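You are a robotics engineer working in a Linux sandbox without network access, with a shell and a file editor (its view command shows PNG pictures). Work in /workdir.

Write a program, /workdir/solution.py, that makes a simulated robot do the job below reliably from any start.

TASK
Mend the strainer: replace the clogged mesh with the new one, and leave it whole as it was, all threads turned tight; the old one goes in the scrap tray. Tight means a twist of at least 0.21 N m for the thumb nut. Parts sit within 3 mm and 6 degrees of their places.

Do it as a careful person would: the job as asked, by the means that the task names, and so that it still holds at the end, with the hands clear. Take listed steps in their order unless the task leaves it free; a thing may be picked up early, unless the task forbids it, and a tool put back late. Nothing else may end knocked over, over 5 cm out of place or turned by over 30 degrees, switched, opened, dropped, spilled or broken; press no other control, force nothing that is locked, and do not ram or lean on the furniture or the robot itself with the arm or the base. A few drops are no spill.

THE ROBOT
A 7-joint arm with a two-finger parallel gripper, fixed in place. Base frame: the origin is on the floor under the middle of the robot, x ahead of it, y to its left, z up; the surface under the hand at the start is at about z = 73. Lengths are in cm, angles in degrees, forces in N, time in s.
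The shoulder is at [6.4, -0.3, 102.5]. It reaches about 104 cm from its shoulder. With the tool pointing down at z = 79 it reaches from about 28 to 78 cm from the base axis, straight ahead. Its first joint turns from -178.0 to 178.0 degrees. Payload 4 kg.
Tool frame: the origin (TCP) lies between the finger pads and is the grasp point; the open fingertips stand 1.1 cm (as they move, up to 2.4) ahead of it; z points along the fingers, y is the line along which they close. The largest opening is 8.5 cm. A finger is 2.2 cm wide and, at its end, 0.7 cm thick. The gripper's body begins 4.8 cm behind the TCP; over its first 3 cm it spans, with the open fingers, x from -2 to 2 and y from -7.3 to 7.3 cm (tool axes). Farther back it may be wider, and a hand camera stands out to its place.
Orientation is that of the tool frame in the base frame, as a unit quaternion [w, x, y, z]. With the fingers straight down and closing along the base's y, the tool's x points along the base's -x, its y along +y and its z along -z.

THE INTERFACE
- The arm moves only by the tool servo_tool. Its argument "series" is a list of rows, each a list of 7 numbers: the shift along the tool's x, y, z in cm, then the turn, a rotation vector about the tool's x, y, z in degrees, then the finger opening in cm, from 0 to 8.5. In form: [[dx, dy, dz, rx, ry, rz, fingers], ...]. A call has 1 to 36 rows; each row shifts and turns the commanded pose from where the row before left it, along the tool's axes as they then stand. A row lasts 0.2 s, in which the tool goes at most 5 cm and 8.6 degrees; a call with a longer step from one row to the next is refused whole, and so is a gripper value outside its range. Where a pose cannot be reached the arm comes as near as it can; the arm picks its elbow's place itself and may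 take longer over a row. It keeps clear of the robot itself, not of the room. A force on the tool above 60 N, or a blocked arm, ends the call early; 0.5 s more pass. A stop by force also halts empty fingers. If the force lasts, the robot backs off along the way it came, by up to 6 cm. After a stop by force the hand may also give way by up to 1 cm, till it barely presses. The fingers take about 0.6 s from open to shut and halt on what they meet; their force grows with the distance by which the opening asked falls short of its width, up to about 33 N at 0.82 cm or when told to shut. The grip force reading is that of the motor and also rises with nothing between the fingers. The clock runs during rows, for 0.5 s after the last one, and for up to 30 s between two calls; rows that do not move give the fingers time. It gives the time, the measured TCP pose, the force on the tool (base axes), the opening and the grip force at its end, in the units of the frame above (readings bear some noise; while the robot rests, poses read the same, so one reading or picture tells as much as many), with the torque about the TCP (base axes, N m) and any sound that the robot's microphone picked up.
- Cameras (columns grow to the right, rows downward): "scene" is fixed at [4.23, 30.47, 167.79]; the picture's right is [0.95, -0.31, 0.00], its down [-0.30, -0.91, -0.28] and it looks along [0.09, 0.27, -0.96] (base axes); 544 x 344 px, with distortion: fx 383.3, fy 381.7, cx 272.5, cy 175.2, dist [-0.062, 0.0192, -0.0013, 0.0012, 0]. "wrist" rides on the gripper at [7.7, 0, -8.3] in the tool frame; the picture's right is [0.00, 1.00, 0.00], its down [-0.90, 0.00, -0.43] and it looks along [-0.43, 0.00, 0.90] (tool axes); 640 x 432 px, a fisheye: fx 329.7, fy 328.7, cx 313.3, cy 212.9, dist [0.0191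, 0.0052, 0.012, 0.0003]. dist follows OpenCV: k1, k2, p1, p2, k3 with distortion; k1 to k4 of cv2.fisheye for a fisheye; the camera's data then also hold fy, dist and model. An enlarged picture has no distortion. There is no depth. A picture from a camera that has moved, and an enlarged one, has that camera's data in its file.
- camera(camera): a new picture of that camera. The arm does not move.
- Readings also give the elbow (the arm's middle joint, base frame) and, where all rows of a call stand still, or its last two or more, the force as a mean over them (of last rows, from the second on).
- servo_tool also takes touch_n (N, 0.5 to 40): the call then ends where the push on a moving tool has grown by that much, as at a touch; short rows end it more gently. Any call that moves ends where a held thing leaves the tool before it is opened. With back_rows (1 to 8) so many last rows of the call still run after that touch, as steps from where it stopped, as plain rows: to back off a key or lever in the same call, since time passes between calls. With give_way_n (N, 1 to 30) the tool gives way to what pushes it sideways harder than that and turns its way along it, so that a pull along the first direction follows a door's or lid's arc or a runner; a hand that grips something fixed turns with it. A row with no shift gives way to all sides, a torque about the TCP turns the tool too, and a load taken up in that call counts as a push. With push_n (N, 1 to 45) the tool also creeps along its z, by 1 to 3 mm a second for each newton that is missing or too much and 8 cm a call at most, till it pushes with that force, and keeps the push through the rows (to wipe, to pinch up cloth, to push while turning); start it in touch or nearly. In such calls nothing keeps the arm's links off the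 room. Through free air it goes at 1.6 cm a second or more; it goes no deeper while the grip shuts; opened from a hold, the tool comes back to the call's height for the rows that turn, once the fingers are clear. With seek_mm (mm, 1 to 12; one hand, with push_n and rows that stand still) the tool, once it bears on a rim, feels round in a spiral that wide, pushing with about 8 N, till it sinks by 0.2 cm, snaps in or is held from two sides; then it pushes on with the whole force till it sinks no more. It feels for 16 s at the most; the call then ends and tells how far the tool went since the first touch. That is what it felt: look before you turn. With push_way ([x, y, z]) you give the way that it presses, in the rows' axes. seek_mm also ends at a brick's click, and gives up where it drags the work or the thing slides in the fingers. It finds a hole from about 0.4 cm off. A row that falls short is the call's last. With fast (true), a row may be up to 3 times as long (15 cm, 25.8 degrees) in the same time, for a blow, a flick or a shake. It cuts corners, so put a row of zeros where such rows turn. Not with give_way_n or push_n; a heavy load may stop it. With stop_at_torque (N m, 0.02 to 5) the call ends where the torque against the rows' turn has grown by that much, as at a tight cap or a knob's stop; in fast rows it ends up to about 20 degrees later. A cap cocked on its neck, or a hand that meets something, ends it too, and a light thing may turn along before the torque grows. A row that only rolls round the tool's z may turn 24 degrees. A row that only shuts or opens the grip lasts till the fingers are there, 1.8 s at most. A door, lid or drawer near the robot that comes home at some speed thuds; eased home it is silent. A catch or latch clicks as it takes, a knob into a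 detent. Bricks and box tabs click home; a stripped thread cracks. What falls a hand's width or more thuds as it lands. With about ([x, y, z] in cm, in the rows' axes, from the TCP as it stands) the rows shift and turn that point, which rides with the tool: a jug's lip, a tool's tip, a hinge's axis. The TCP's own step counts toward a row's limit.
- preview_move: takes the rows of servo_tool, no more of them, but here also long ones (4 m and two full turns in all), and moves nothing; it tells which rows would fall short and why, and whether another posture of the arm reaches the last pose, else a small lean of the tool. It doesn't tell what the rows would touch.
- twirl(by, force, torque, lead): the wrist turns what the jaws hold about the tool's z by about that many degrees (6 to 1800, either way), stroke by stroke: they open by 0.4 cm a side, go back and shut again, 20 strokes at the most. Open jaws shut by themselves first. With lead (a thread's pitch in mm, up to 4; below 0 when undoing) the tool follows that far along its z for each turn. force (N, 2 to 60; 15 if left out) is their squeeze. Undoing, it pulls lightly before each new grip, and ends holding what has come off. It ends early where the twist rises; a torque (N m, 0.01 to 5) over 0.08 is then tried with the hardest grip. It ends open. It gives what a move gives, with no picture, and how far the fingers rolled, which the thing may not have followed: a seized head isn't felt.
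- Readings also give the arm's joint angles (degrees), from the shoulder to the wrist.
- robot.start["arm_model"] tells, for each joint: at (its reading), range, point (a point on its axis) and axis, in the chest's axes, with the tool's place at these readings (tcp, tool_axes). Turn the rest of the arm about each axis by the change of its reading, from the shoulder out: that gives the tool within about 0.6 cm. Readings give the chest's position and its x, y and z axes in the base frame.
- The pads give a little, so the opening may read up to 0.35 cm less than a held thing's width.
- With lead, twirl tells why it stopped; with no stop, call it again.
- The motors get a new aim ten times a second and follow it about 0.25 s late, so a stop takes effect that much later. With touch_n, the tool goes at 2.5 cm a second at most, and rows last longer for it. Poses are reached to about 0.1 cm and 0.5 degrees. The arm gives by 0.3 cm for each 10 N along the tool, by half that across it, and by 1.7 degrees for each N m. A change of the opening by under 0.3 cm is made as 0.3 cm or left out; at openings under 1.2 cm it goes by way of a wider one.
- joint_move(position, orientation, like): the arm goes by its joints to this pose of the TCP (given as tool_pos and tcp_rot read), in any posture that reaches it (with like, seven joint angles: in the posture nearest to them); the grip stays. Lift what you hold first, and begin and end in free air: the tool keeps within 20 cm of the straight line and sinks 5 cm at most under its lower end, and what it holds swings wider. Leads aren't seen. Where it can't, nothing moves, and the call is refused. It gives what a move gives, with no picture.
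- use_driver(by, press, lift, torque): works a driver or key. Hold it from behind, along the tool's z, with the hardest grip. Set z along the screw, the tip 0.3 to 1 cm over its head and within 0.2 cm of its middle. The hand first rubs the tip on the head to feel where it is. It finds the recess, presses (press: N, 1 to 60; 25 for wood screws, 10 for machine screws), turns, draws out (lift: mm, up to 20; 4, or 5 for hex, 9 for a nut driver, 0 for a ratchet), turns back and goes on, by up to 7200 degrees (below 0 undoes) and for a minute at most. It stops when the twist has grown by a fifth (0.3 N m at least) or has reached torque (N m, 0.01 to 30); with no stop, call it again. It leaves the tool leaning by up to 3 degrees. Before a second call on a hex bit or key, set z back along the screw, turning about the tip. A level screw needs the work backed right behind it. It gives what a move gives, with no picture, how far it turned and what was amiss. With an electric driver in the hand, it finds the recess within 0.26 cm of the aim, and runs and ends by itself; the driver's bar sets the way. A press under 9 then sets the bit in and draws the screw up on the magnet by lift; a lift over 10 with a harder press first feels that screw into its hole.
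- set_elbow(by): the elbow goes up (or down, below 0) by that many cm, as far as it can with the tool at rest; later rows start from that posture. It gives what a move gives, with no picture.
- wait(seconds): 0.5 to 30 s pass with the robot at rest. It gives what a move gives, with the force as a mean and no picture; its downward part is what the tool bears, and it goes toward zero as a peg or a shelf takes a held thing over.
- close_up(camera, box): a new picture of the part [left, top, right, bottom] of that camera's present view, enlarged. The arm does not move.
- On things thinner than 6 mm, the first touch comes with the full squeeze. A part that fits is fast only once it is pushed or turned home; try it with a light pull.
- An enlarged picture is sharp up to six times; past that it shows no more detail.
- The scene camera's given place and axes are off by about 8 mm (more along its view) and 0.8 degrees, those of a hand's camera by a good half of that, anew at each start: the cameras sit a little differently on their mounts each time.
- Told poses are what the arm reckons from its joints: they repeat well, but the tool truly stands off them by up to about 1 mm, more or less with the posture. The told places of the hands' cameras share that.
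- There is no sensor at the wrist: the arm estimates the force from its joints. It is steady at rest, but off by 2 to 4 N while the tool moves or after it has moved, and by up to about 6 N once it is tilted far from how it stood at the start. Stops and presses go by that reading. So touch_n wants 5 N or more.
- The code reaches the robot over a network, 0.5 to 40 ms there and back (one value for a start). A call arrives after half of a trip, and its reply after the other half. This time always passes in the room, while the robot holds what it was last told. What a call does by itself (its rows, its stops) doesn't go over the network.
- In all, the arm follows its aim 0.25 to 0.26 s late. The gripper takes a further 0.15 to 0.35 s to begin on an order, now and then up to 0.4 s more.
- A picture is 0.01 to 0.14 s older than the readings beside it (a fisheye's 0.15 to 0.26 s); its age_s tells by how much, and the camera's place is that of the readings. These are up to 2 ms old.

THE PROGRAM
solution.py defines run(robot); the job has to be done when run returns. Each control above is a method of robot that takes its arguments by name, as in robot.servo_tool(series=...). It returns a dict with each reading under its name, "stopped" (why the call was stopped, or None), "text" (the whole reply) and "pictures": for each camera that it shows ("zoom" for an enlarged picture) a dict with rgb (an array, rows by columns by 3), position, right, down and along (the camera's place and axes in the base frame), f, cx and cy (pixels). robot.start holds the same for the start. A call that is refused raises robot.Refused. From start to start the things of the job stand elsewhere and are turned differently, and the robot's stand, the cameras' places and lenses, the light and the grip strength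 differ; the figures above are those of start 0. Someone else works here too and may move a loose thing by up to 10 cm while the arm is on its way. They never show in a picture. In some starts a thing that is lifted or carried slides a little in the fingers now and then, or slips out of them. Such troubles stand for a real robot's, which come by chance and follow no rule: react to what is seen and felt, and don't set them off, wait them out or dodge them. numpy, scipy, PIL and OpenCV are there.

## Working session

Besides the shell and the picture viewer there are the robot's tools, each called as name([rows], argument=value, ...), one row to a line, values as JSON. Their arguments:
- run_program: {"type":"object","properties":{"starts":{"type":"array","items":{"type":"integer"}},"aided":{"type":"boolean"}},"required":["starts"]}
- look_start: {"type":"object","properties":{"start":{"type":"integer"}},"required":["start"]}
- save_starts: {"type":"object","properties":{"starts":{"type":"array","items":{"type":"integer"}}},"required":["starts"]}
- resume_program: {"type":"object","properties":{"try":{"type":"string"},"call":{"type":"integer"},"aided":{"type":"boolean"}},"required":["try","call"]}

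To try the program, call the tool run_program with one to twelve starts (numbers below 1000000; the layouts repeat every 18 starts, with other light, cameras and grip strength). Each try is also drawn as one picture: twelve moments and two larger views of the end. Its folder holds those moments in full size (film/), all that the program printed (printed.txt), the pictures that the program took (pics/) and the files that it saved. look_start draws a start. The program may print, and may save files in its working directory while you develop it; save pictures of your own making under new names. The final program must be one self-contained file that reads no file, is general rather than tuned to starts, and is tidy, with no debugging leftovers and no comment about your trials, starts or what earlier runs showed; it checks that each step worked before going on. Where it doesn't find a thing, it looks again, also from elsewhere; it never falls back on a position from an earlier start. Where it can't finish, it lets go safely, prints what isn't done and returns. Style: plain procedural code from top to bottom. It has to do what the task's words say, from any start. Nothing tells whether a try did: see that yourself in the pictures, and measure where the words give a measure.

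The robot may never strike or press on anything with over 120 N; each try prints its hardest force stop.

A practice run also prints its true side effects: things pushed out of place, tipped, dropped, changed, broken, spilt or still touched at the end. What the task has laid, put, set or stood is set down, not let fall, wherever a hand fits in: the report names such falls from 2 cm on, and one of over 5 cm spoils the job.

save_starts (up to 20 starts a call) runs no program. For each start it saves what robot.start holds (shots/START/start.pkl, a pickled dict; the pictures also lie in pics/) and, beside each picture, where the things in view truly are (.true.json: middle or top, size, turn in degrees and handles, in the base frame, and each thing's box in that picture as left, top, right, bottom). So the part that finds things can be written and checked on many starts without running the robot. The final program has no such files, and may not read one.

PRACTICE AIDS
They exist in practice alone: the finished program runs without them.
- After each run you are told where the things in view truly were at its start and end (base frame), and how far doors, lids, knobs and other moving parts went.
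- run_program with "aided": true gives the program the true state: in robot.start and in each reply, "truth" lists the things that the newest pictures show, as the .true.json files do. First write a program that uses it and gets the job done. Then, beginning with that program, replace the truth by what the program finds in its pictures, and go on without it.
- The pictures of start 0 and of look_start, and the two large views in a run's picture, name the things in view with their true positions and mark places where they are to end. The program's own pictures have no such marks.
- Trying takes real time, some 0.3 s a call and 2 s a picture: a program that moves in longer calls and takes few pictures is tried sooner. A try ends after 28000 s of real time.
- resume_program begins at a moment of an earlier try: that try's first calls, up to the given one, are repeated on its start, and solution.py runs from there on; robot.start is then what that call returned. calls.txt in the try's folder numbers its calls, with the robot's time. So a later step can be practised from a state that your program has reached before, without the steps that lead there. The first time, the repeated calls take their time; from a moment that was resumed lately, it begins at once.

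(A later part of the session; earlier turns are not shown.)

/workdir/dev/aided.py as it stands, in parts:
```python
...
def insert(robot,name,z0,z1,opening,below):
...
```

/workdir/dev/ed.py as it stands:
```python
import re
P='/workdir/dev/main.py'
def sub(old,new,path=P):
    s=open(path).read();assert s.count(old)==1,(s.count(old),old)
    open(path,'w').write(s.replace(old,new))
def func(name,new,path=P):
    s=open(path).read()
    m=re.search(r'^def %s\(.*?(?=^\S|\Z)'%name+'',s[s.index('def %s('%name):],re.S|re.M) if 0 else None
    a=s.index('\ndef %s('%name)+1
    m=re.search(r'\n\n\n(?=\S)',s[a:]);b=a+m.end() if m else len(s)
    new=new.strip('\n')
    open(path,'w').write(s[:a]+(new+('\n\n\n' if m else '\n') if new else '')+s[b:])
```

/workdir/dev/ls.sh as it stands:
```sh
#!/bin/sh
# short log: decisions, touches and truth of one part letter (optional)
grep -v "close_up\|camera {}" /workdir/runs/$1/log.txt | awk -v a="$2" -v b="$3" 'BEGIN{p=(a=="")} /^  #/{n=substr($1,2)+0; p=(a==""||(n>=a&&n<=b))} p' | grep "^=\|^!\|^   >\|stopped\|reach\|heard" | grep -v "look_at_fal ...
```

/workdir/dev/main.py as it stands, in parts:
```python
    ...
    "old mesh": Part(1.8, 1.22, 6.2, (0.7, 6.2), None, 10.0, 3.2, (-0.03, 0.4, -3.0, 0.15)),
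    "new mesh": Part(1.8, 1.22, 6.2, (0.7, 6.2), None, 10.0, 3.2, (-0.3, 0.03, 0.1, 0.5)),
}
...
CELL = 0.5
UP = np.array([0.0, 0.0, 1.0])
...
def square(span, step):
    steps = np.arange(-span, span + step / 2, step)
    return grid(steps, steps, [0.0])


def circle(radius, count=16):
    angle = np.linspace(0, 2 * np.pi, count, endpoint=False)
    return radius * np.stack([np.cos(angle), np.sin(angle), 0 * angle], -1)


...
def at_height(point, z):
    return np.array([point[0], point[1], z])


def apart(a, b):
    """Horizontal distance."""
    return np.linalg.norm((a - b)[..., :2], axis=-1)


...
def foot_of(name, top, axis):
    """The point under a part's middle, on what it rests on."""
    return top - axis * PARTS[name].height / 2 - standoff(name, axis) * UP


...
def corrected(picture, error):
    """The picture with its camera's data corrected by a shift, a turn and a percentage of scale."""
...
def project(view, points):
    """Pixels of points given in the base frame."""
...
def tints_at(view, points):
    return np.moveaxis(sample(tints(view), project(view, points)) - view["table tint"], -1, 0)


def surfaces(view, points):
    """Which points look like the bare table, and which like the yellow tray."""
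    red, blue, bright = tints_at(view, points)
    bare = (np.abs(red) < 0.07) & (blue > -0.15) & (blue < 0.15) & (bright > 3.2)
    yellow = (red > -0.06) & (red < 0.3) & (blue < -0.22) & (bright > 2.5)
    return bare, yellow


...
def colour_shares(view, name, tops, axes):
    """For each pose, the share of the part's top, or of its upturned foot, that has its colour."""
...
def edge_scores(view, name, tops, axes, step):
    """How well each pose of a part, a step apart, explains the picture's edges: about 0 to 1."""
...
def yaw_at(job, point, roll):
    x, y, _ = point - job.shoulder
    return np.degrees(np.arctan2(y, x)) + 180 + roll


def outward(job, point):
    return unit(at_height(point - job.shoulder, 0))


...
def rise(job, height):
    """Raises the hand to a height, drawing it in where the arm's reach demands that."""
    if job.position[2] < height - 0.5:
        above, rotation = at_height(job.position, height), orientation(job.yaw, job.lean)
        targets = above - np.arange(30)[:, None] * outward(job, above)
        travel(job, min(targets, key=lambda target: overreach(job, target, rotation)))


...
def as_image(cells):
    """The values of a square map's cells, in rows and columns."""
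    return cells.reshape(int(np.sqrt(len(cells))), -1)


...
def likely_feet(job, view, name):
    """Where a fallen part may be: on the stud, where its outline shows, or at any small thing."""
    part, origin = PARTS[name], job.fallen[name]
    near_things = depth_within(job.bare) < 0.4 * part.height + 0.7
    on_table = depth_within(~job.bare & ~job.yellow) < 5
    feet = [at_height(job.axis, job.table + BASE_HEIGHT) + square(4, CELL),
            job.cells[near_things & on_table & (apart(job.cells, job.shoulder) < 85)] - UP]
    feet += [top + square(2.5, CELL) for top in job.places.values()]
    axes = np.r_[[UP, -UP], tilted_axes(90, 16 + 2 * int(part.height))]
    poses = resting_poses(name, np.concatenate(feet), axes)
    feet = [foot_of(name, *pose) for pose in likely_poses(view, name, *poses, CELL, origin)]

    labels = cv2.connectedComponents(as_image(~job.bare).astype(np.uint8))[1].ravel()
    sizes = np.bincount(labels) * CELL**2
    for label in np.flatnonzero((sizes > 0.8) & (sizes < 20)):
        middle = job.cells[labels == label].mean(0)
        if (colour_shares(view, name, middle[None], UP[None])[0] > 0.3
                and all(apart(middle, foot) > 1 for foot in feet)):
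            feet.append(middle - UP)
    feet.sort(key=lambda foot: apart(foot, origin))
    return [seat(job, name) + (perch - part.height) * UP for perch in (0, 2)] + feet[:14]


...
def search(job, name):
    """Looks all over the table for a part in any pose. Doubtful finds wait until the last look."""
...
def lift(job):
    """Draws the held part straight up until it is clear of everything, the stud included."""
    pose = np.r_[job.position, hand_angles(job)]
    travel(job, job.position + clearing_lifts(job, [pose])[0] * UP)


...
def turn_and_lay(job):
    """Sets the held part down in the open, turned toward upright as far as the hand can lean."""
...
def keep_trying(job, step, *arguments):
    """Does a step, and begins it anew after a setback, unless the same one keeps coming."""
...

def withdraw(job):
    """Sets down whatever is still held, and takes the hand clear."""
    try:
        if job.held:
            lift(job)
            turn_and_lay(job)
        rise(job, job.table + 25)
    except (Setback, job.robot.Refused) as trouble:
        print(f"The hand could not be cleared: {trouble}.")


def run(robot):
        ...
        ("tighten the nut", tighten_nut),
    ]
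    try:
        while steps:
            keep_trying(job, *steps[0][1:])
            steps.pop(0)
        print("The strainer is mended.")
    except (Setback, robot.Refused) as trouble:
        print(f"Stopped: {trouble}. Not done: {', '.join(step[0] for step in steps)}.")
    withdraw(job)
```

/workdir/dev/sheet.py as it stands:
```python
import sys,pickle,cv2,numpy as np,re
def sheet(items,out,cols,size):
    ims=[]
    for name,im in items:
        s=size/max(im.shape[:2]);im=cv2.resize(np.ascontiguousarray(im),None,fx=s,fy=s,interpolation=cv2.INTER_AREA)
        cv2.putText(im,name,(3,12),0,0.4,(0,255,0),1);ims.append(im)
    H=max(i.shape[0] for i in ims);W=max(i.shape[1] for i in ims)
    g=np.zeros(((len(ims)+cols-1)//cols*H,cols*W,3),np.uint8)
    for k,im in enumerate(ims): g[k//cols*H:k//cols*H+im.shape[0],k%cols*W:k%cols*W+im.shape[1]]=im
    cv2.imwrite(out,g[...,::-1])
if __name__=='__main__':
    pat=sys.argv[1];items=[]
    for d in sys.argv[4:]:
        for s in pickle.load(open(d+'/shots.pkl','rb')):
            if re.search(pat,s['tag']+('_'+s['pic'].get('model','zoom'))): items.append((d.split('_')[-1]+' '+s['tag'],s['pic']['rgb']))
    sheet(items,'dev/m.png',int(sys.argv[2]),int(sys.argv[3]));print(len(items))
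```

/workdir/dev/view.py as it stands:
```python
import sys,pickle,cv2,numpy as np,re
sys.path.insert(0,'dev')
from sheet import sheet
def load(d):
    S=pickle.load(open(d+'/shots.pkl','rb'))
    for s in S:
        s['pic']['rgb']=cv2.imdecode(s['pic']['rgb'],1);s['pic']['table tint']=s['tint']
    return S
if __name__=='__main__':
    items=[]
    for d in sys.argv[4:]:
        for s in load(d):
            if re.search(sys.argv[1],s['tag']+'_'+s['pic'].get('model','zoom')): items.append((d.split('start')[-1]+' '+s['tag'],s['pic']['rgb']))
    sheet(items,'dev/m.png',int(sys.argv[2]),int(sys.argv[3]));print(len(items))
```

```bash
cd /workdir && cat > dev/t_83.py <<'E'
import sys; sys.path.insert(0,'dev')
from view import load
from main import *
import main
np.set_printoptions(precision=2,suppress=True,linewidth=200)
S=load('runs/037_start83')
mid=np.array([27.5,53.8,74.8])
ims=[]
for s in S:
    n=int(s['tag'].split()[0])
    if s['pic'].get('model')=='fisheye' and n in (248,261,271,295,306):
        v=corrected(s['pic'],s['err']); v['table tint']=s['tint']
        job=SimpleNamespace(table=s['table'],axis=s['axis'],places=s['places'],shoulder=s['shoulder'],fallen={'new mesh':np.array([55.95,39.06,93.8])})
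        centre=job.shoulder+outward(job,s['p'])*(apart(s['p'],job.shoulder)+10)
        job.cells=at_height(centre,job.table+1)+square(45,CELL)
        job.bare,job.yellow=surfaces(v,job.cells)
        lp=main.likely_poses
        def spy(view,name,tops,axes,step,centre):
            shares=colour_shares(view,name,tops,axes)
            feet=foot_of(name,tops,axes)
            near=apart(feet,mid)<1
            print(n,'near',near.sum(),'share',shares[near].max() if near.any() else None)
            k=shares>0.5
            sc=edge_scores(view,name,tops[k],axes[k],step)
            f=feet[k];sh=shares[k]
            tot=sc*sh*(1-0.01*np.minimum(apart(tops[k],centre),25))
            nn=apart(f,mid)<1.5
            if nn.any():
                b=np.where(nn,tot,0).argmax();print('   true',f[b],axes[k][b],'%.2f %.2f %.2f'%(sc[b],sh[b],tot[b]))
            for i in range(9):
                b=tot.argmax();print('     ',f[b],axes[k][b],'%.2f %.2f %.2f'%(sc[b],sh[b],tot[b]));tot[apart(f,f[b])<2.5]=0
            return lp(view,name,tops,axes,step,centre)
        main.likely_poses=spy
        print([f.round(1).tolist() for f in likely_feet(job,v,'new mesh')])
        main.likely_poses=lp
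        ims.append(as_image(job.bare*255).astype(np.uint8))
cv2.imwrite('dev/m.png',cv2.resize(np.hstack(ims),None,fx=2,fy=2))
E
python dev/t_83.py
```

```text
248 near 360 share 1.0
   true [27.52 53.58 73.  ] [-0.78  0.62  0.  ] 0.50 1.00 0.37
      [55.45 38.94 76.  ] [-0. -0. -1.] 0.70 1.00 0.70
      [17.52 36.08 73.  ] [0. 1. 0.] 0.53 1.00 0.40
      [51.52 35.58 73.  ] [0.78 0.62 0.  ] 0.40 1.00 0.39
      [20.02 64.08 73.  ] [-0. -0. -1.] 0.51 1.00 0.38
      [14.52 35.58 73.  ] [0. 1. 0.] 0.51 1.00 0.38
      [45.52  1.58 73.  ] [ 0.97 -0.22  0.  ] 0.50 1.00 0.38
      [22.02 61.58 73.  ] [-0.62  0.78  0.  ] 0.50 1.00 0.38
      [27.52 53.58 73.  ] [-0.78  0.62  0.  ] 0.50 1.00 0.37
      [13.02 40.58 73.  ] [-1.  0.  0.] 0.49 1.00 0.37
[[55.9, 38.9, 76.8], [55.9, 38.9, 78.8], [55.4, 38.9, 76.0], [51.5, 35.6, 73.0], [17.5, 36.1, 73.0], [14.5, 35.6, 73.0], [26.3, 71.3, 73.0], [20.0, 64.1, 73.0], [11.9, 34.3, 73.0], [11.8, 32.6, 73.0]]
261 near 360 share 1.0
   true [27.24 53.79 73.  ] [-0.78  0.62  0.  ] 0.48 1.00 0.36
      [19.74 63.79 73.  ] [-0. -0. -1.] 0.57 1.00 0.43
      [ 0.74 30.79 73.  ] [-0.97 -0.22  0.  ] 0.56 1.00 0.42
      [  9.74 -13.71  73.  ] [ 0.78 -0.62  0.  ] 0.54 1.00 0.41
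      [ 0.24 -0.21 73.  ] [-0.78 -0.62  0.  ] 0.54 1.00 0.41
      [21.24 61.29 73.  ] [-0.62  0.78  0.  ] 0.53 1.00 0.40
      [ 1.24 -4.21 73.  ] [-0.78 -0.62  0.  ] 0.52 1.00 0.39
      [ 0.74 25.79 73.  ] [0. 1. 0.] 0.52 1.00 0.39
      [15.24 24.79 73.  ] [ 0.22 -0.97  0.  ] 0.50 1.00 0.38
      [31.74  7.29 73.  ] [-0.78  0.62  0.  ] 0.50 1.00 0.38
[[55.9, 38.9, 76.8], [55.9, 38.9, 78.8], [21.2, 61.3, 73.0], [19.7, 63.8, 73.0], [26.3, 71.8, 73.0], [0.7, 30.8, 73.0], [0.2, -0.2, 73.0], [9.7, -13.7, 73.0]]
271 near 390 share 1.0
   true [27.58 53.92 73.  ] [ 0.78 -0.62  0.  ] 0.52 1.00 0.39
      [54.95 39.44 76.  ] [-0. -0. -1.] 0.45 1.00 0.44
      [21.08 62.42 73.  ] [0. 0. 1.] 0.58 1.00 0.43
      [ 2.08 34.92 73.  ] [ 0.43 -0.9   0.  ] 0.56 1.00 0.42
      [-4.42 37.92 73.  ] [-0.9  -0.43  0.  ] 0.55 1.00 0.41
      [-0.92 32.92 73.  ] [ 0.43 -0.9   0.  ] 0.54 1.00 0.40
      [27.58 53.92 73.  ] [ 0.78 -0.62  0.  ] 0.52 1.00 0.39
      [45.58  8.92 73.  ] [-0. -1.  0.] 0.50 1.00 0.38
      [57.08 37.92 73.  ] [-0.78 -0.62  0.  ] 0.38 1.00 0.37
      [27.08 68.92 73.  ] [0. 0. 1.] 0.49 1.00 0.37
[[55.9, 38.9, 76.8], [55.9, 38.9, 78.8], [54.9, 39.4, 76.0], [73.4, 48.5, 73.0], [33.9, 6.8, 73.0], [21.1, 62.4, 73.0], [26.9, 71.1, 73.0], [19.6, 64.4, 73.0], [2.1, 34.9, 73.0], [-0.9, 32.9, 73.0], [-4.4, 37.9, 73.0]]
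295 near 420 share 1.0
   true [27.07 53.6  73.  ] [-0.78  0.62  0.  ] 0.45 1.00 0.34
      [55.57 38.6  73.  ] [-0. -0. -1.] 0.67 1.00 0.66
      [40.57 -0.9  73.  ] [ 0.62 -0.78  0.  ] 0.58 1.00 0.44
      [24.57 14.6  73.  ] [ 0.62 -0.78  0.  ] 0.55 1.00 0.41
      [25.57  3.6  73.  ] [ 0.78 -0.62  0.  ] 0.54 1.00 0.41
      [52.57 -1.4  73.  ] [-0.22 -0.97  0.  ] 0.53 1.00 0.40
      [20.07 64.1  73.  ] [-0. -0. -1.] 0.52 1.00 0.39
      [27.57  9.6  73.  ] [-0.62  0.78  0.  ] 0.51 1.00 0.38
      [24.07 40.6  73.  ] [0. 1. 0.] 0.50 1.00 0.37
      [22.57 62.1  73.  ] [-0.78  0.62  0.  ] 0.48 1.00 0.36
[[55.9, 38.9, 76.8], [55.9, 38.9, 78.8], [55.6, 38.6, 73.0], [17.8, 39.5, 73.0], [46.2, 1.6, 73.0], [24.6, 14.6, 73.0], [52.6, -1.4, 73.0], [40.6, -0.9, 73.0], [20.1, 64.0, 73.0], [26.1, 71.2, 73.0], [25.6, 3.6, 73.0]]
306 near 390 share 1.0
   true [27.37 53.71 73.  ] [-0.78  0.62  0.  ] 0.43 1.00 0.32
      [19.37 64.21 73.  ] [-0. -0. -1.] 0.63 1.00 0.47
      [-13.13  14.21  73.  ] [-0.78  0.62  0.  ] 0.61 1.00 0.46
      [-12.63  25.71  73.  ] [ 0.78 -0.62  0.  ] 0.58 1.00 0.43
      [-14.13  23.21  73.  ] [ 0.78 -0.62  0.  ] 0.56 1.00 0.42
      [37.95 27.94 74.4 ] [-0.78 -0.62  0.  ] 0.54 1.00 0.41
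      [53.45 38.94 76.  ] [0.78 0.62 0.  ] 0.40 1.00 0.39
      [45.37 37.71 73.  ] [0.22 0.97 0.  ] 0.52 0.83 0.39
      [56.87 38.21 73.  ] [0.78 0.62 0.  ] 0.40 1.00 0.39
      [-19.13  26.71  73.  ] [-0.62 -0.78  0.  ] 0.51 1.00 0.38
[[55.9, 38.9, 76.8], [55.9, 38.9, 78.8], [37.9, 40.9, 73.0], [37.9, 27.9, 74.4], [19.4, 64.2, 73.0], [-12.6, 25.7, 73.0], [-14.1, 23.2, 73.0], [-13.1, 14.2, 73.0]]
```

View /workdir/dev/m.png

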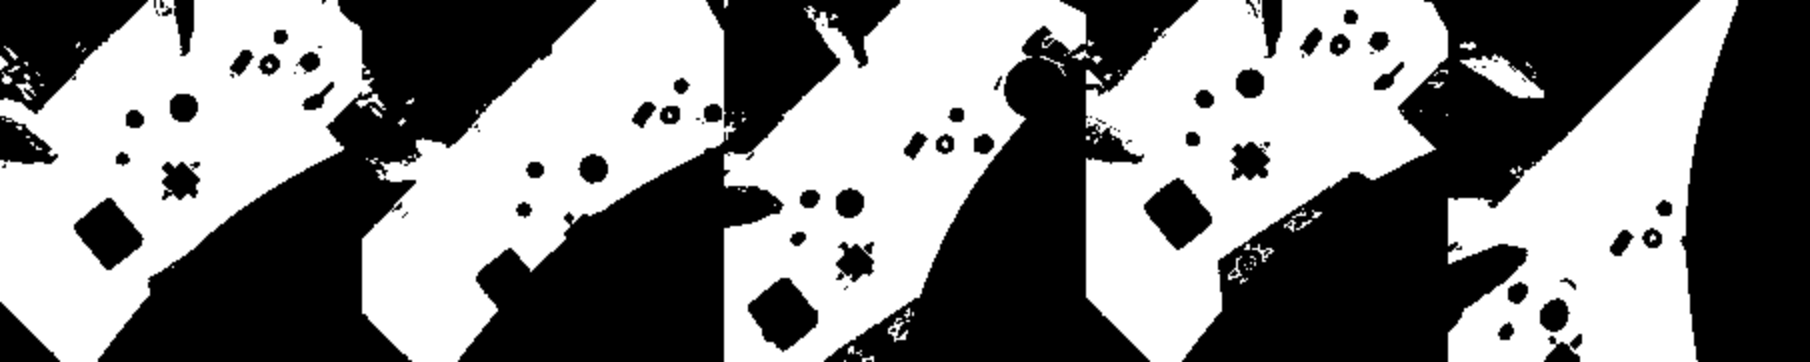

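```bash
cd /workdir && cat > dev/t_feet.py <<'E'
import sys,glob,os; sys.path.insert(0,'dev')
from view import load
import importlib
from multiprocessing import Pool
import numpy as np
from types import SimpleNamespace
NM={'nut': 'thumb nut', 'cover': 'strainer cover', 'retainer': 'mesh retainer', 'old mesh': 'clogged mesh', 'new mesh': 'new mesh'}
mods=[importlib.import_module(m) for m in sys.argv[1:]]
def work(d):
    out=[]
    try: S=load(d)
    except Exception: return out
    log=open(d+'/log.txt').read().split('\n')
    calls={}
    last=None
    for l in log:
        if l.startswith('  #'): last=int(l.split()[0][1:])
        if l.startswith('   > likely_feet'): calls[last]=[n for n in NM if l[17:].startswith(n)][0]
    cnt={}
    for s in S:
        n=int(s['tag'].split()[0])
        if n in calls and s['pic'].get('model')=='fisheye' and s['truth'] and 'shoulder' in s:
            name=calls[n]
            t=[t for t in s['truth'] if t['name']==NM[name]]
            if not t: continue
            c=np.array(t[0]['centre'])
            key=(name,tuple(np.round(c/3)))
            cnt[key]=cnt.get(key,0)+1
            if cnt[key]>2: continue
            res=[]
            for M in mods:
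                v=M.corrected(s['pic'],s['err']); v['table tint']=s['tint']
                job=SimpleNamespace(table=s['table'],axis=s['axis'],places=s['places'],shoulder=s['shoulder'])
                centre=job.shoulder+M.outward(job,s['p'])*(M.apart(s['p'],job.shoulder)+10)
                job.fallen={name:centre}
                job.cells=M.at_height(centre,job.table+1)+M.square(45,M.CELL)
                job.bare,job.yellow=M.surfaces(v,job.cells)
                f=np.array(M.likely_feet(job,v,name))
                res.append((round(float(M.apart(f,c).min()),1),len(f)))
            out.append((d,n,name,c.tolist(),t[0].get('tilt'),round(float(M.apart(c,centre))),res))
    return out
if __name__=='__main__':
    ds=[d for d in sorted(glob.glob('runs/0[23]*')) if os.path.exists(d+'/shots.pkl') and os.path.exists(d+'/log.txt')]
    with Pool(os.cpu_count()) as p: R=sum(p.map(work,ds,1),[])
    for r in R:
        if any(x[0]>1.5 for x in r[-1]): print(*r)
    print(len(R),[sum(r[-1][i][0]<=1.5 for r in R) for i in range(len(mods))],[np.mean([r[-1][i][1] for r in R]) for i in range(len(mods))])
E
cp dev/main.py dev/main_v6.py; cd dev; python - <<'E'
from ed import *
sub('''    for label in np.flatnonzero((sizes > 0.8) & (sizes < 20)):''','''    for label in np.flatnonzero((sizes > 0.8) & (sizes < 12 + 3.5 * part.radius * part.height)):''')
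E
cd ..; nproc; timeout 560 python dev/t_feet.py main_v6 main
```

```text
2
```

```bash
cd /workdir && ls -d runs/03[0-9]* | wc -l; grep -c "likely_feet" runs/03*/log.txt | awk -F: '{s+=$2} END{print s}'; sed -i "s/glob.glob('runs\/0\[23\]\*')/glob.glob('runs\/03*')/" dev/t_feet.py; OMP_NUM_THREADS=1 OPENBLAS_NUM_THREADS=1 nohup python dev/t_feet.py main_v6 main > dev/t_feet.out 2>&1 &
sleep 570; cat /workdir/dev/t_feet.out
```

```text
37
271
runs/034_start82 213 new mesh [51.6, -58.6, 74.8] 90 54 [(40.5, 8), (40.5, 8)]
runs/034_start82 224 new mesh [51.6, -58.6, 74.8] 90 53 [(40.8, 7), (40.8, 8)]
runs/034_start83 201 new mesh [42.8, 28.6, 74.8] 90 17 [(11.0, 9), (0.2, 11)]
runs/034_start84 187 new mesh [71.1, 12.2, 74.8] 90 8 [(18.7, 7), (0.4, 10)]
runs/034_start84 213 new mesh [69.6, 12.4, 74.8] 90 3 [(1.6, 8), (0.2, 10)]
runs/034_start85 173 new mesh [72.5, 5.4, 74.8] 90 17 [(19.7, 7), (0.4, 9)]
runs/034_start86 119 cover [25.7, -59.6, 85.7] 45 17 [(2.6, 2), (2.6, 2)]
runs/034_start86 266 old mesh [28.3, -81.2, 74.8] 90 18 [(14.6, 11), (14.6, 11)]
runs/034_start91 69 nut [44.8, -41.2, 0.8] 0 82 [(38.2, 10), (38.2, 10)]
runs/034_start91 81 nut [44.8, -41.2, 0.8] 0 72 [(32.4, 9), (32.4, 9)]
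runs/034_start93 208 old mesh [49.1, -22.1, 74.8] 90 8 [(3.9, 11), (3.9, 11)]
runs/037_start114 215 cover [69.8, 43.8, 75.8] 90 21 [(17.4, 7), (17.4, 7)]
runs/037_start114 224 cover [69.8, 43.8, 75.8] 90 34 [(17.4, 7), (17.4, 7)]
runs/037_start115 211 new mesh [42.5, 55.1, 74.8] 90 21 [(21.1, 7), (0.6, 10)]
runs/037_start82 111 cover [104.1, -54.1, 75.8] 90 60 [(59.9, 4), (59.9, 4)]
runs/037_start82 117 cover [104.1, -54.1, 75.8] 90 69 [(59.9, 2), (59.9, 2)]
runs/037_start83 248 new mesh [27.5, 53.8, 74.8] 90 32 [(12.7, 10), (1.3, 13)]
runs/037_start83 261 new mesh [27.5, 53.8, 74.8] 90 29 [(9.8, 8), (1.2, 9)]
120 [102, 109] [np.float64(8.066666666666666), np.float64(8.375)]
```

```bash
cd /workdir && cat > dev/t_m.py <<'E'
import sys; sys.path.insert(0,'dev')
from view import load
from sheet import sheet
it=[]
for d,ns in (('037_start114',(215,224)),('034_start86',(266,)),('034_start93',(208,))):
    for s in load('runs/'+d):
        if int(s['tag'].split()[0]) in ns: it.append((d+' '+s['tag'],s['pic']['rgb']))
sheet(it,'dev/m.png',2,640)
E
python dev/t_m.py; sh dev/ls.sh 037_start114 205 330 | cut -c1-170 | grep -v choose_turn | head -60
```

```text
   > note_hold hold [-0.    0.   -0.24] upright 0
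   > clearing_lifts [14.4]
   > clearing_lifts [14.4 15.2 15.9 16.7 17.5 18.3 19.1 22.  23.9 23.9 23.9 23.9 23.9]
!!!!! setback the cover slipped out of the fingers
===== refit cover
   > likely_feet cover [[87.5, 0.3, 73.0], [85.5, -1.7, 73.0], [90.5, 3.3, 73.0], [82.0, -5.2, 73.0], [79.5, -7.7, 73.0]]
   > likely_feet cover [[82.6, -4.3, 73.0], [74.6, -12.3, 73.0], [72.1, -14.8, 73.0], [70.1, -16.8, 73.0], [67.6, -19.3, 73.0]]
   > likely_feet cover [[64.4, 50.3, 73.0], [70.4, 44.3, 73.0], [72.4, 35.8, 73.0], [73.6, 41.0, 73.0], [74.9, 37.3, 73.0], [74.9, 41.3, 73.0]]
   > look_at_fallen cover foot [69.97 44.01 73.  ] axis [ 0.67 -0.74  0.01] sup 0.65
   > look_at_fallen cover foot [75.82 37.86 73.  ] axis [-0.69  0.73  0.  ] sup 0.50
   > likely_feet cover [[77.2, -13.3, 73.0], [74.7, -15.8, 73.0], [70.2, -20.3, 73.0], [70.2, -27.3, 73.0], [68.2, -29.8, 73.0]]
   > likely_feet cover [[63.7, 49.9, 73.0], [69.7, 43.9, 73.0], [87.7, -0.6, 73.0], [84.7, -3.6, 73.0], [89.7, 1.4, 73.0]]
   > look_at_fallen cover foot [64.02 50.18 73.  ] axis [ 0.68 -0.73  0.01] sup 0.60
   > look_at_fallen cover foot [69.88 43.81 73.  ] axis [ 0.68 -0.73  0.  ] sup 0.77
   > look_at_fallen cover foot [69.93 43.83 73.  ] axis [ 0.69 -0.73 -0.01] sup 0.84
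   > look_at_fallen cover foot [69.88 43.62 73.  ] axis [ 0.67 -0.74 -0.02] sup 0.77
   > note_hold hold [1.06 0.   2.12] upright 126
   > clearing_lifts [12.]
   > free_spot [48.39 27.68 73.  ]
   > clearing_lifts [12.  11.9 11.9 11.9 11.9 13.8 12.  12.  11.9 11.9 11.9 11.9 11.9]
  #272 servo {'n': 17} t 715.4 [59.87, 34.72, 85.12] F [2.0, -0.5, -0.7] tz -0.08 gap 6.0 0.0 q [60, 44, 29, 97, 4, 14, -42]  {'heard': 'thud'}
!!!!! setback the cover slipped out of the fingers
===== refit cover
   > likely_feet cover [[60.3, 37.7, 73.0], [53.3, 33.2, 73.0], [45.8, 28.7, 73.0], [81.3, -7.8, 73.0], [90.3, -7.3, 73.0]]
   > look_at_fallen cover foot [60.58 37.36 73.  ] axis [-0.87 -0.49 -0.01] sup 0.69
   > look_at_fallen cover foot [53.27 33.12 73.  ] axis [0.87 0.49 0.  ] sup 0.87
   > look_at_fallen cover foot [53.35 33.25 73.  ] axis [0.87 0.49 0.  ] sup 0.74
   > look_at_fallen cover foot [53.2  33.14 73.  ] axis [0.87 0.5  0.  ] sup 0.84
  #295 servo {'touch_n': 7, 'n': 31} t 760.1 [56.29, 34.52, 80.8] F [2.1, -2.1, 0.6] tz -0.08 gap 7.8 0.1 q [35, 49, 1, 76, -2, 48, -3] TOUCH 6
  #296 servo {'touch_n': 7, 'n': 32} t 766.5 [56.13, 34.52, 77.81] F [2.8, -1.4, -1.5] tz -0.05 gap 7.77 0.1 q [36, 52, 2, 76, -2, 46, -4] TOUCH 29
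  #305 servo {'touch_n': 7, 'n': 30} t 792.0 [53.92, 36.1, 80.87] F [0.5, -0.3, 1.3] tz -0.16 gap 0.0 30.1 q [44, 52, 14, 70, -13, 59, -82] TOUCH 22
   > drag_clear 
!!!!! setback something is in the way of gripping the cover
===== refit cover
   > likely_feet cover [[58.8, 33.2, 73.0], [51.8, 28.7, 73.0], [50.3, 31.2, 73.0], [44.3, 23.7, 73.0], [90.3, -6.8, 73.0]]
   > look_at_fallen cover foot [58.83 33.12 73.  ] axis [-0.87 -0.49  0.  ] sup 0.68
   > look_at_fallen cover foot [51.5  28.92 73.  ] axis [ 0.87  0.49 -0.01] sup 0.84
   > look_at_fallen cover foot [51.23 29.36 73.  ] axis [ 0.87  0.48 -0.02] sup 0.63
   > look_at_fallen cover foot [51.58 28.97 73.  ] axis [ 0.87  0.5  -0.  ] sup 0.82
   > look_at_fallen cover foot [51.45 28.94 73.  ] axis [0.87 0.5  0.  ] sup 0.86
   > note_hold hold [1.5  0.   0.97] upright 80
   > clearing_lifts [8.5]
   > free_spot [31.46 51.58 73.  ]
   > clearing_lifts [ 8.5 10.4 12.1 10.3  9.9 10.3 10.3 10.3  8.5  8.5  8.5  8.5  8.5]
```

View /workdir/dev/m.png

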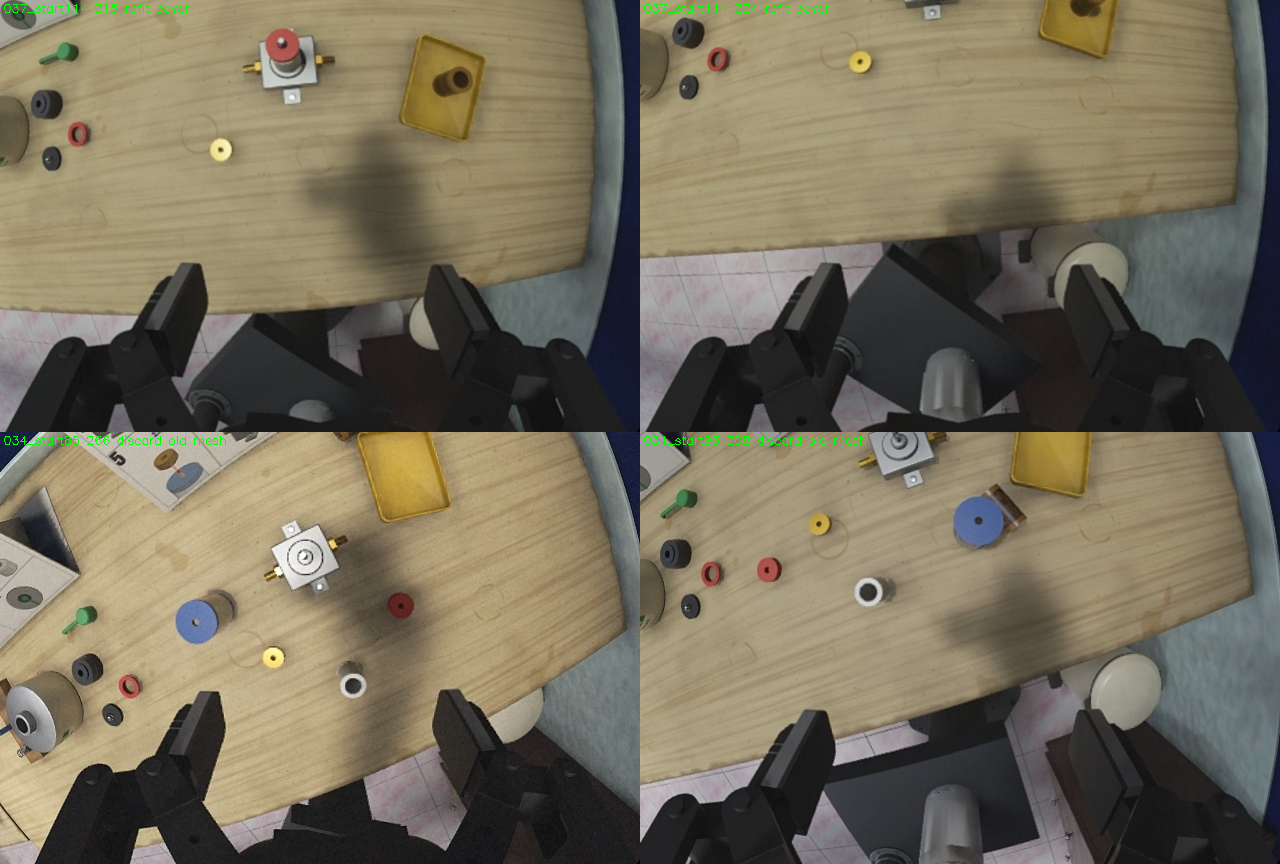

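```bash
cd /workdir && cat > dev/t_br.py <<'E'
import sys,glob,os; sys.path.insert(0,'dev')
from view import load
from main import *
from collections import defaultdict
R=defaultdict(list)
for d in sorted(glob.glob('runs/03[4-7]*')+glob.glob('runs/02[6-9]*')):
    if not os.path.exists(d+'/shots.pkl'): continue
    try: S=load(d)
    except Exception: continue
    for s in S[::2]:
        if not s['truth'] or s['tint'] is None or s['held']: continue
        v=corrected(s['pic'],s['err']); v['table tint']=s['tint']
        H,W=v['rgb'].shape[:2]
        for t in s['truth']:
            if t['name'] in ('new mesh','screw collar','ball rest') and 'centre' in t:
                c=np.array(t['centre'],float)
                if t['name']=='new mesh':
                    if (t.get('tilt') or 0)<3: pts=c+3.1*UP+circle(1.5,12)
                    elif abs(t['tilt']-90)<3: pts=c+UP+circle(0.8,12)
                    else: continue
                    if apart(c,s['axis'])<2 and c[2]>79 and ('retainer' in s['tag'] or 'cover' in s['tag'] or 'nut' in s['tag']): continue
                else: pts=c+circle(0.9,12)
                px=project(v,pts)
                if (px<5).any() or (px>[W-5,H-5]).any() or (pts-v['eye'])[0]@v['axes'][:,2]<0: continue
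                r,b,br=tints_at(v,pts)
                if t['name']=='new mesh' and not ((b>0.1)&(r<0.03)).mean()>0.5: continue
                R[t['name']].append((float(np.median(br)),d[5:],s['tag']))
for k,x in R.items():
    x.sort(); print(k,len(x),np.percentile([a[0] for a in x],[0,1,5,25,50,75,95,99,100]).round(2)); print(x[:12] if k=='new mesh' else '')
E
timeout 560 python dev/t_br.py
```

```text
new mesh 593 [4.06 4.46 4.73 5.08 5.23 5.32 5.45 5.55 5.56]
[(4.063439726829529, '034_start86', '324 discard old mesh'), (4.219825506210327, '029_start76', '205 refit new mesh'), (4.387052059173584, '037_start116', '213 refit new mesh'), (4.406656265258789, '029_start81', '191 refit new mesh'), (4.414294958114624, '037_start116', '164 refit new mesh'), (4.447858095169067, '034_start88', '174 refit new mesh'), (4.462173223495483, '034_start84', '230 refit new mesh'), (4.485522747039795, '034_start85', '163 refit new mesh'), (4.489380598068237, '029_start76', '219 refit new mesh'), (4.5048136711120605, '029_start78', '335 refit new mesh'), (4.541536092758179, '029_start77', '184 refit new mesh'), (4.54760479927063, '034_start93', '376 refit new mesh')]
screw collar 25 [3.69 3.69 3.69 4.23 4.25 4.52 4.65 4.67 4.67]

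ball rest 58 [3.82 3.83 3.89 4.04 4.25 4.32 4.45 4.48 4.48]
```

```bash
cd /workdir && for d in runs/037_*; do python - $d <<'E'
import sys,re
m=0;n=0;w=None
for l in open(sys.argv[1]+'/log.txt'):
    q=re.search(r' q \[([^\]]*)\]',l)
    if q:
        q=list(map(int,q.group(1).split(',')))
        if q[1]>m: m=q[1];w=l.split()[0],q
        n+='set_e' in l
print(sys.argv[1],m,w,n)
E
done; grep -h -B1 -A2 "set_e" runs/037_start83/log.txt runs/037_start11[47]/log.txt | grep "^  #" | cut -c1-170 | head -40
```

```text
runs/037_start112 58 ('#34', [27, 58, -41, 54, 35, 78, 162]) 0
runs/037_start113 60 ('#177', [-27, 60, 3, 54, -4, 66, 2]) 0
runs/037_start114 74 ('#269', [56, 74, 36, 46, -3, 49, -68]) 0
runs/037_start115 97 ('#234', [-6, 97, -68, 106, 20, 6, 85]) 0
runs/037_start116 94 ('#226', [42, 94, 62, 130, -14, -26, -89]) 0
runs/037_start117 89 ('#344', [-4, 89, 70, 117, -27, 4, -73]) 1
runs/037_start82 55 ('#34', [-22, 55, -38, 60, 31, 75, 162]) 0
runs/037_start83 68 ('#224', [7, 68, -36, 48, 34, 73, 0]) 0
  #342 set_e {'by': 3} t 904.2 [13.77, -53.51, 81.12] F [-0.6, 0.8, 2.1] tz -0.13 gap 5.64 32.8 q [-80, 56, 19, 65, -27, 79, -24]  {'out of reach, approached as far as th
  #343 servo {'n': 29} t 910.7 [14.59, -52.36, 84.84] F [2.0, -1.8, -1.7] tz -0.59 gap 5.64 32.6 q [-4, 84, 72, 118, -24, 5, -70]  
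```

```bash
cd /workdir/dev && python - <<'E'
from ed import *
func('withdraw','''
def withdraw(job):
    """Sets down whatever is still held, and takes the hand clear."""
    if job.held:
        lift(job)
        turn_and_lay(job)
    rise(job, job.table + 25)
''')
sub('''{', '.join(step[0] for step in steps)}.")
    withdraw(job)
''','''{', '.join(step[0] for step in steps)}.")
    try:
        keep_trying(job, withdraw)
    except (Setback, robot.Refused) as trouble:
        print(f"The hand could not be cleared: {trouble}.")
''')
sub('''or at any small thing."""''','''or at a thing of its size."""''')
E
awk 'length>100 {print FILENAME": "FNR}' main.py; python -m pyflakes main.py 2>&1 | head; tail -50 main.py; cd ..; cp dev/main.py solution.py; cp dev/main.py dev/main_v7.py; python -m py_compile solution.py && md5sum solution.py
```

```text
main.py: 714
python3.13: No module named pyflakes
    seen = look_closely(job, "nut", top, span=0.6, leeway=1.0)
    if seen is None or seen[2] > top[2] + 0.35:
        raise Setback("the nut is not down on the cover")


def withdraw(job):
    """Sets down whatever is still held, and takes the hand clear."""
    if job.held:
        lift(job)
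        turn_and_lay(job)
    rise(job, job.table + 25)


def run(robot):
    start = robot.start
    job = SimpleNamespace(robot=robot, table=TABLE_GUESS, axis=None, places={}, held=None, gap=8.5,
                          fallen={}, misses=[], camera_error=np.zeros(7), table_tint=None)
    note(job, start)
    job.shoulder = np.add(start["chest position"], start["arm_model"]["point"][0]) * [1, 1, 0]
    job.shoulder[2] = start["chest position"][2] + start["arm_model"]["point"][1][2]
    picture = start["pictures"]["wrist"]
    job.lens = dict(picture, position=job.rotation.T @ (picture["position"] - job.position))
    for key in ("right", "down", "along"):
        job.lens[key] = job.rotation.T @ picture[key]

    steps = [
        ("find the strainer", find_strainer),
        ("measure the strainer", calibrate),
        ("find the new mesh", locate, "new mesh"),
        ("take off the nut", lay_aside, "nut"),
        ("take off the cover", lay_aside, "cover"),
        ("take off the retainer", lay_aside, "retainer"),
        ("put the clogged mesh in the tray", discard, "old mesh"),
        ("fit the new mesh", refit, "new mesh"),
        ("refit the retainer", refit, "retainer"),
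        ("refit the cover", refit, "cover"),
        ("start the nut on its thread", start_nut),
        ("tighten the nut", tighten_nut),
    ]
    try:
        while steps:
            keep_trying(job, *steps[0][1:])
            steps.pop(0)
        print("The strainer is mended.")
    except (Setback, robot.Refused) as trouble:
        print(f"Stopped: {trouble}. Not done: {', '.join(step[0] for step in steps)}.")
    try:
        keep_trying(job, withdraw)
    except (Setback, robot.Refused) as trouble:
        print(f"The hand could not be cleared: {trouble}.")
1ef8e0282cc3e180a3e696336c3cf0a2  solution.py
```

```bash
cd /workdir/dev && python - <<'E'
from ed import *
sub('''"""Where a fallen part may be: on the stud, where its outline shows, or at a thing of its size."""''','''"""Where a fallen part may be: on the stud, where its outline shows, at a thing of its size."""''')
E
awk 'length>100 {print FILENAME": "FNR}' main.py; cd ..; cp dev/main.py solution.py; cp dev/main.py dev/main_v7.py; python -m py_compile solution.py && md5sum solution.py; grep -n "truth\|open(\|pickle" solution.py
```

```text
18ca816c7a3822e24b76738663dc8a2a  solution.py
```

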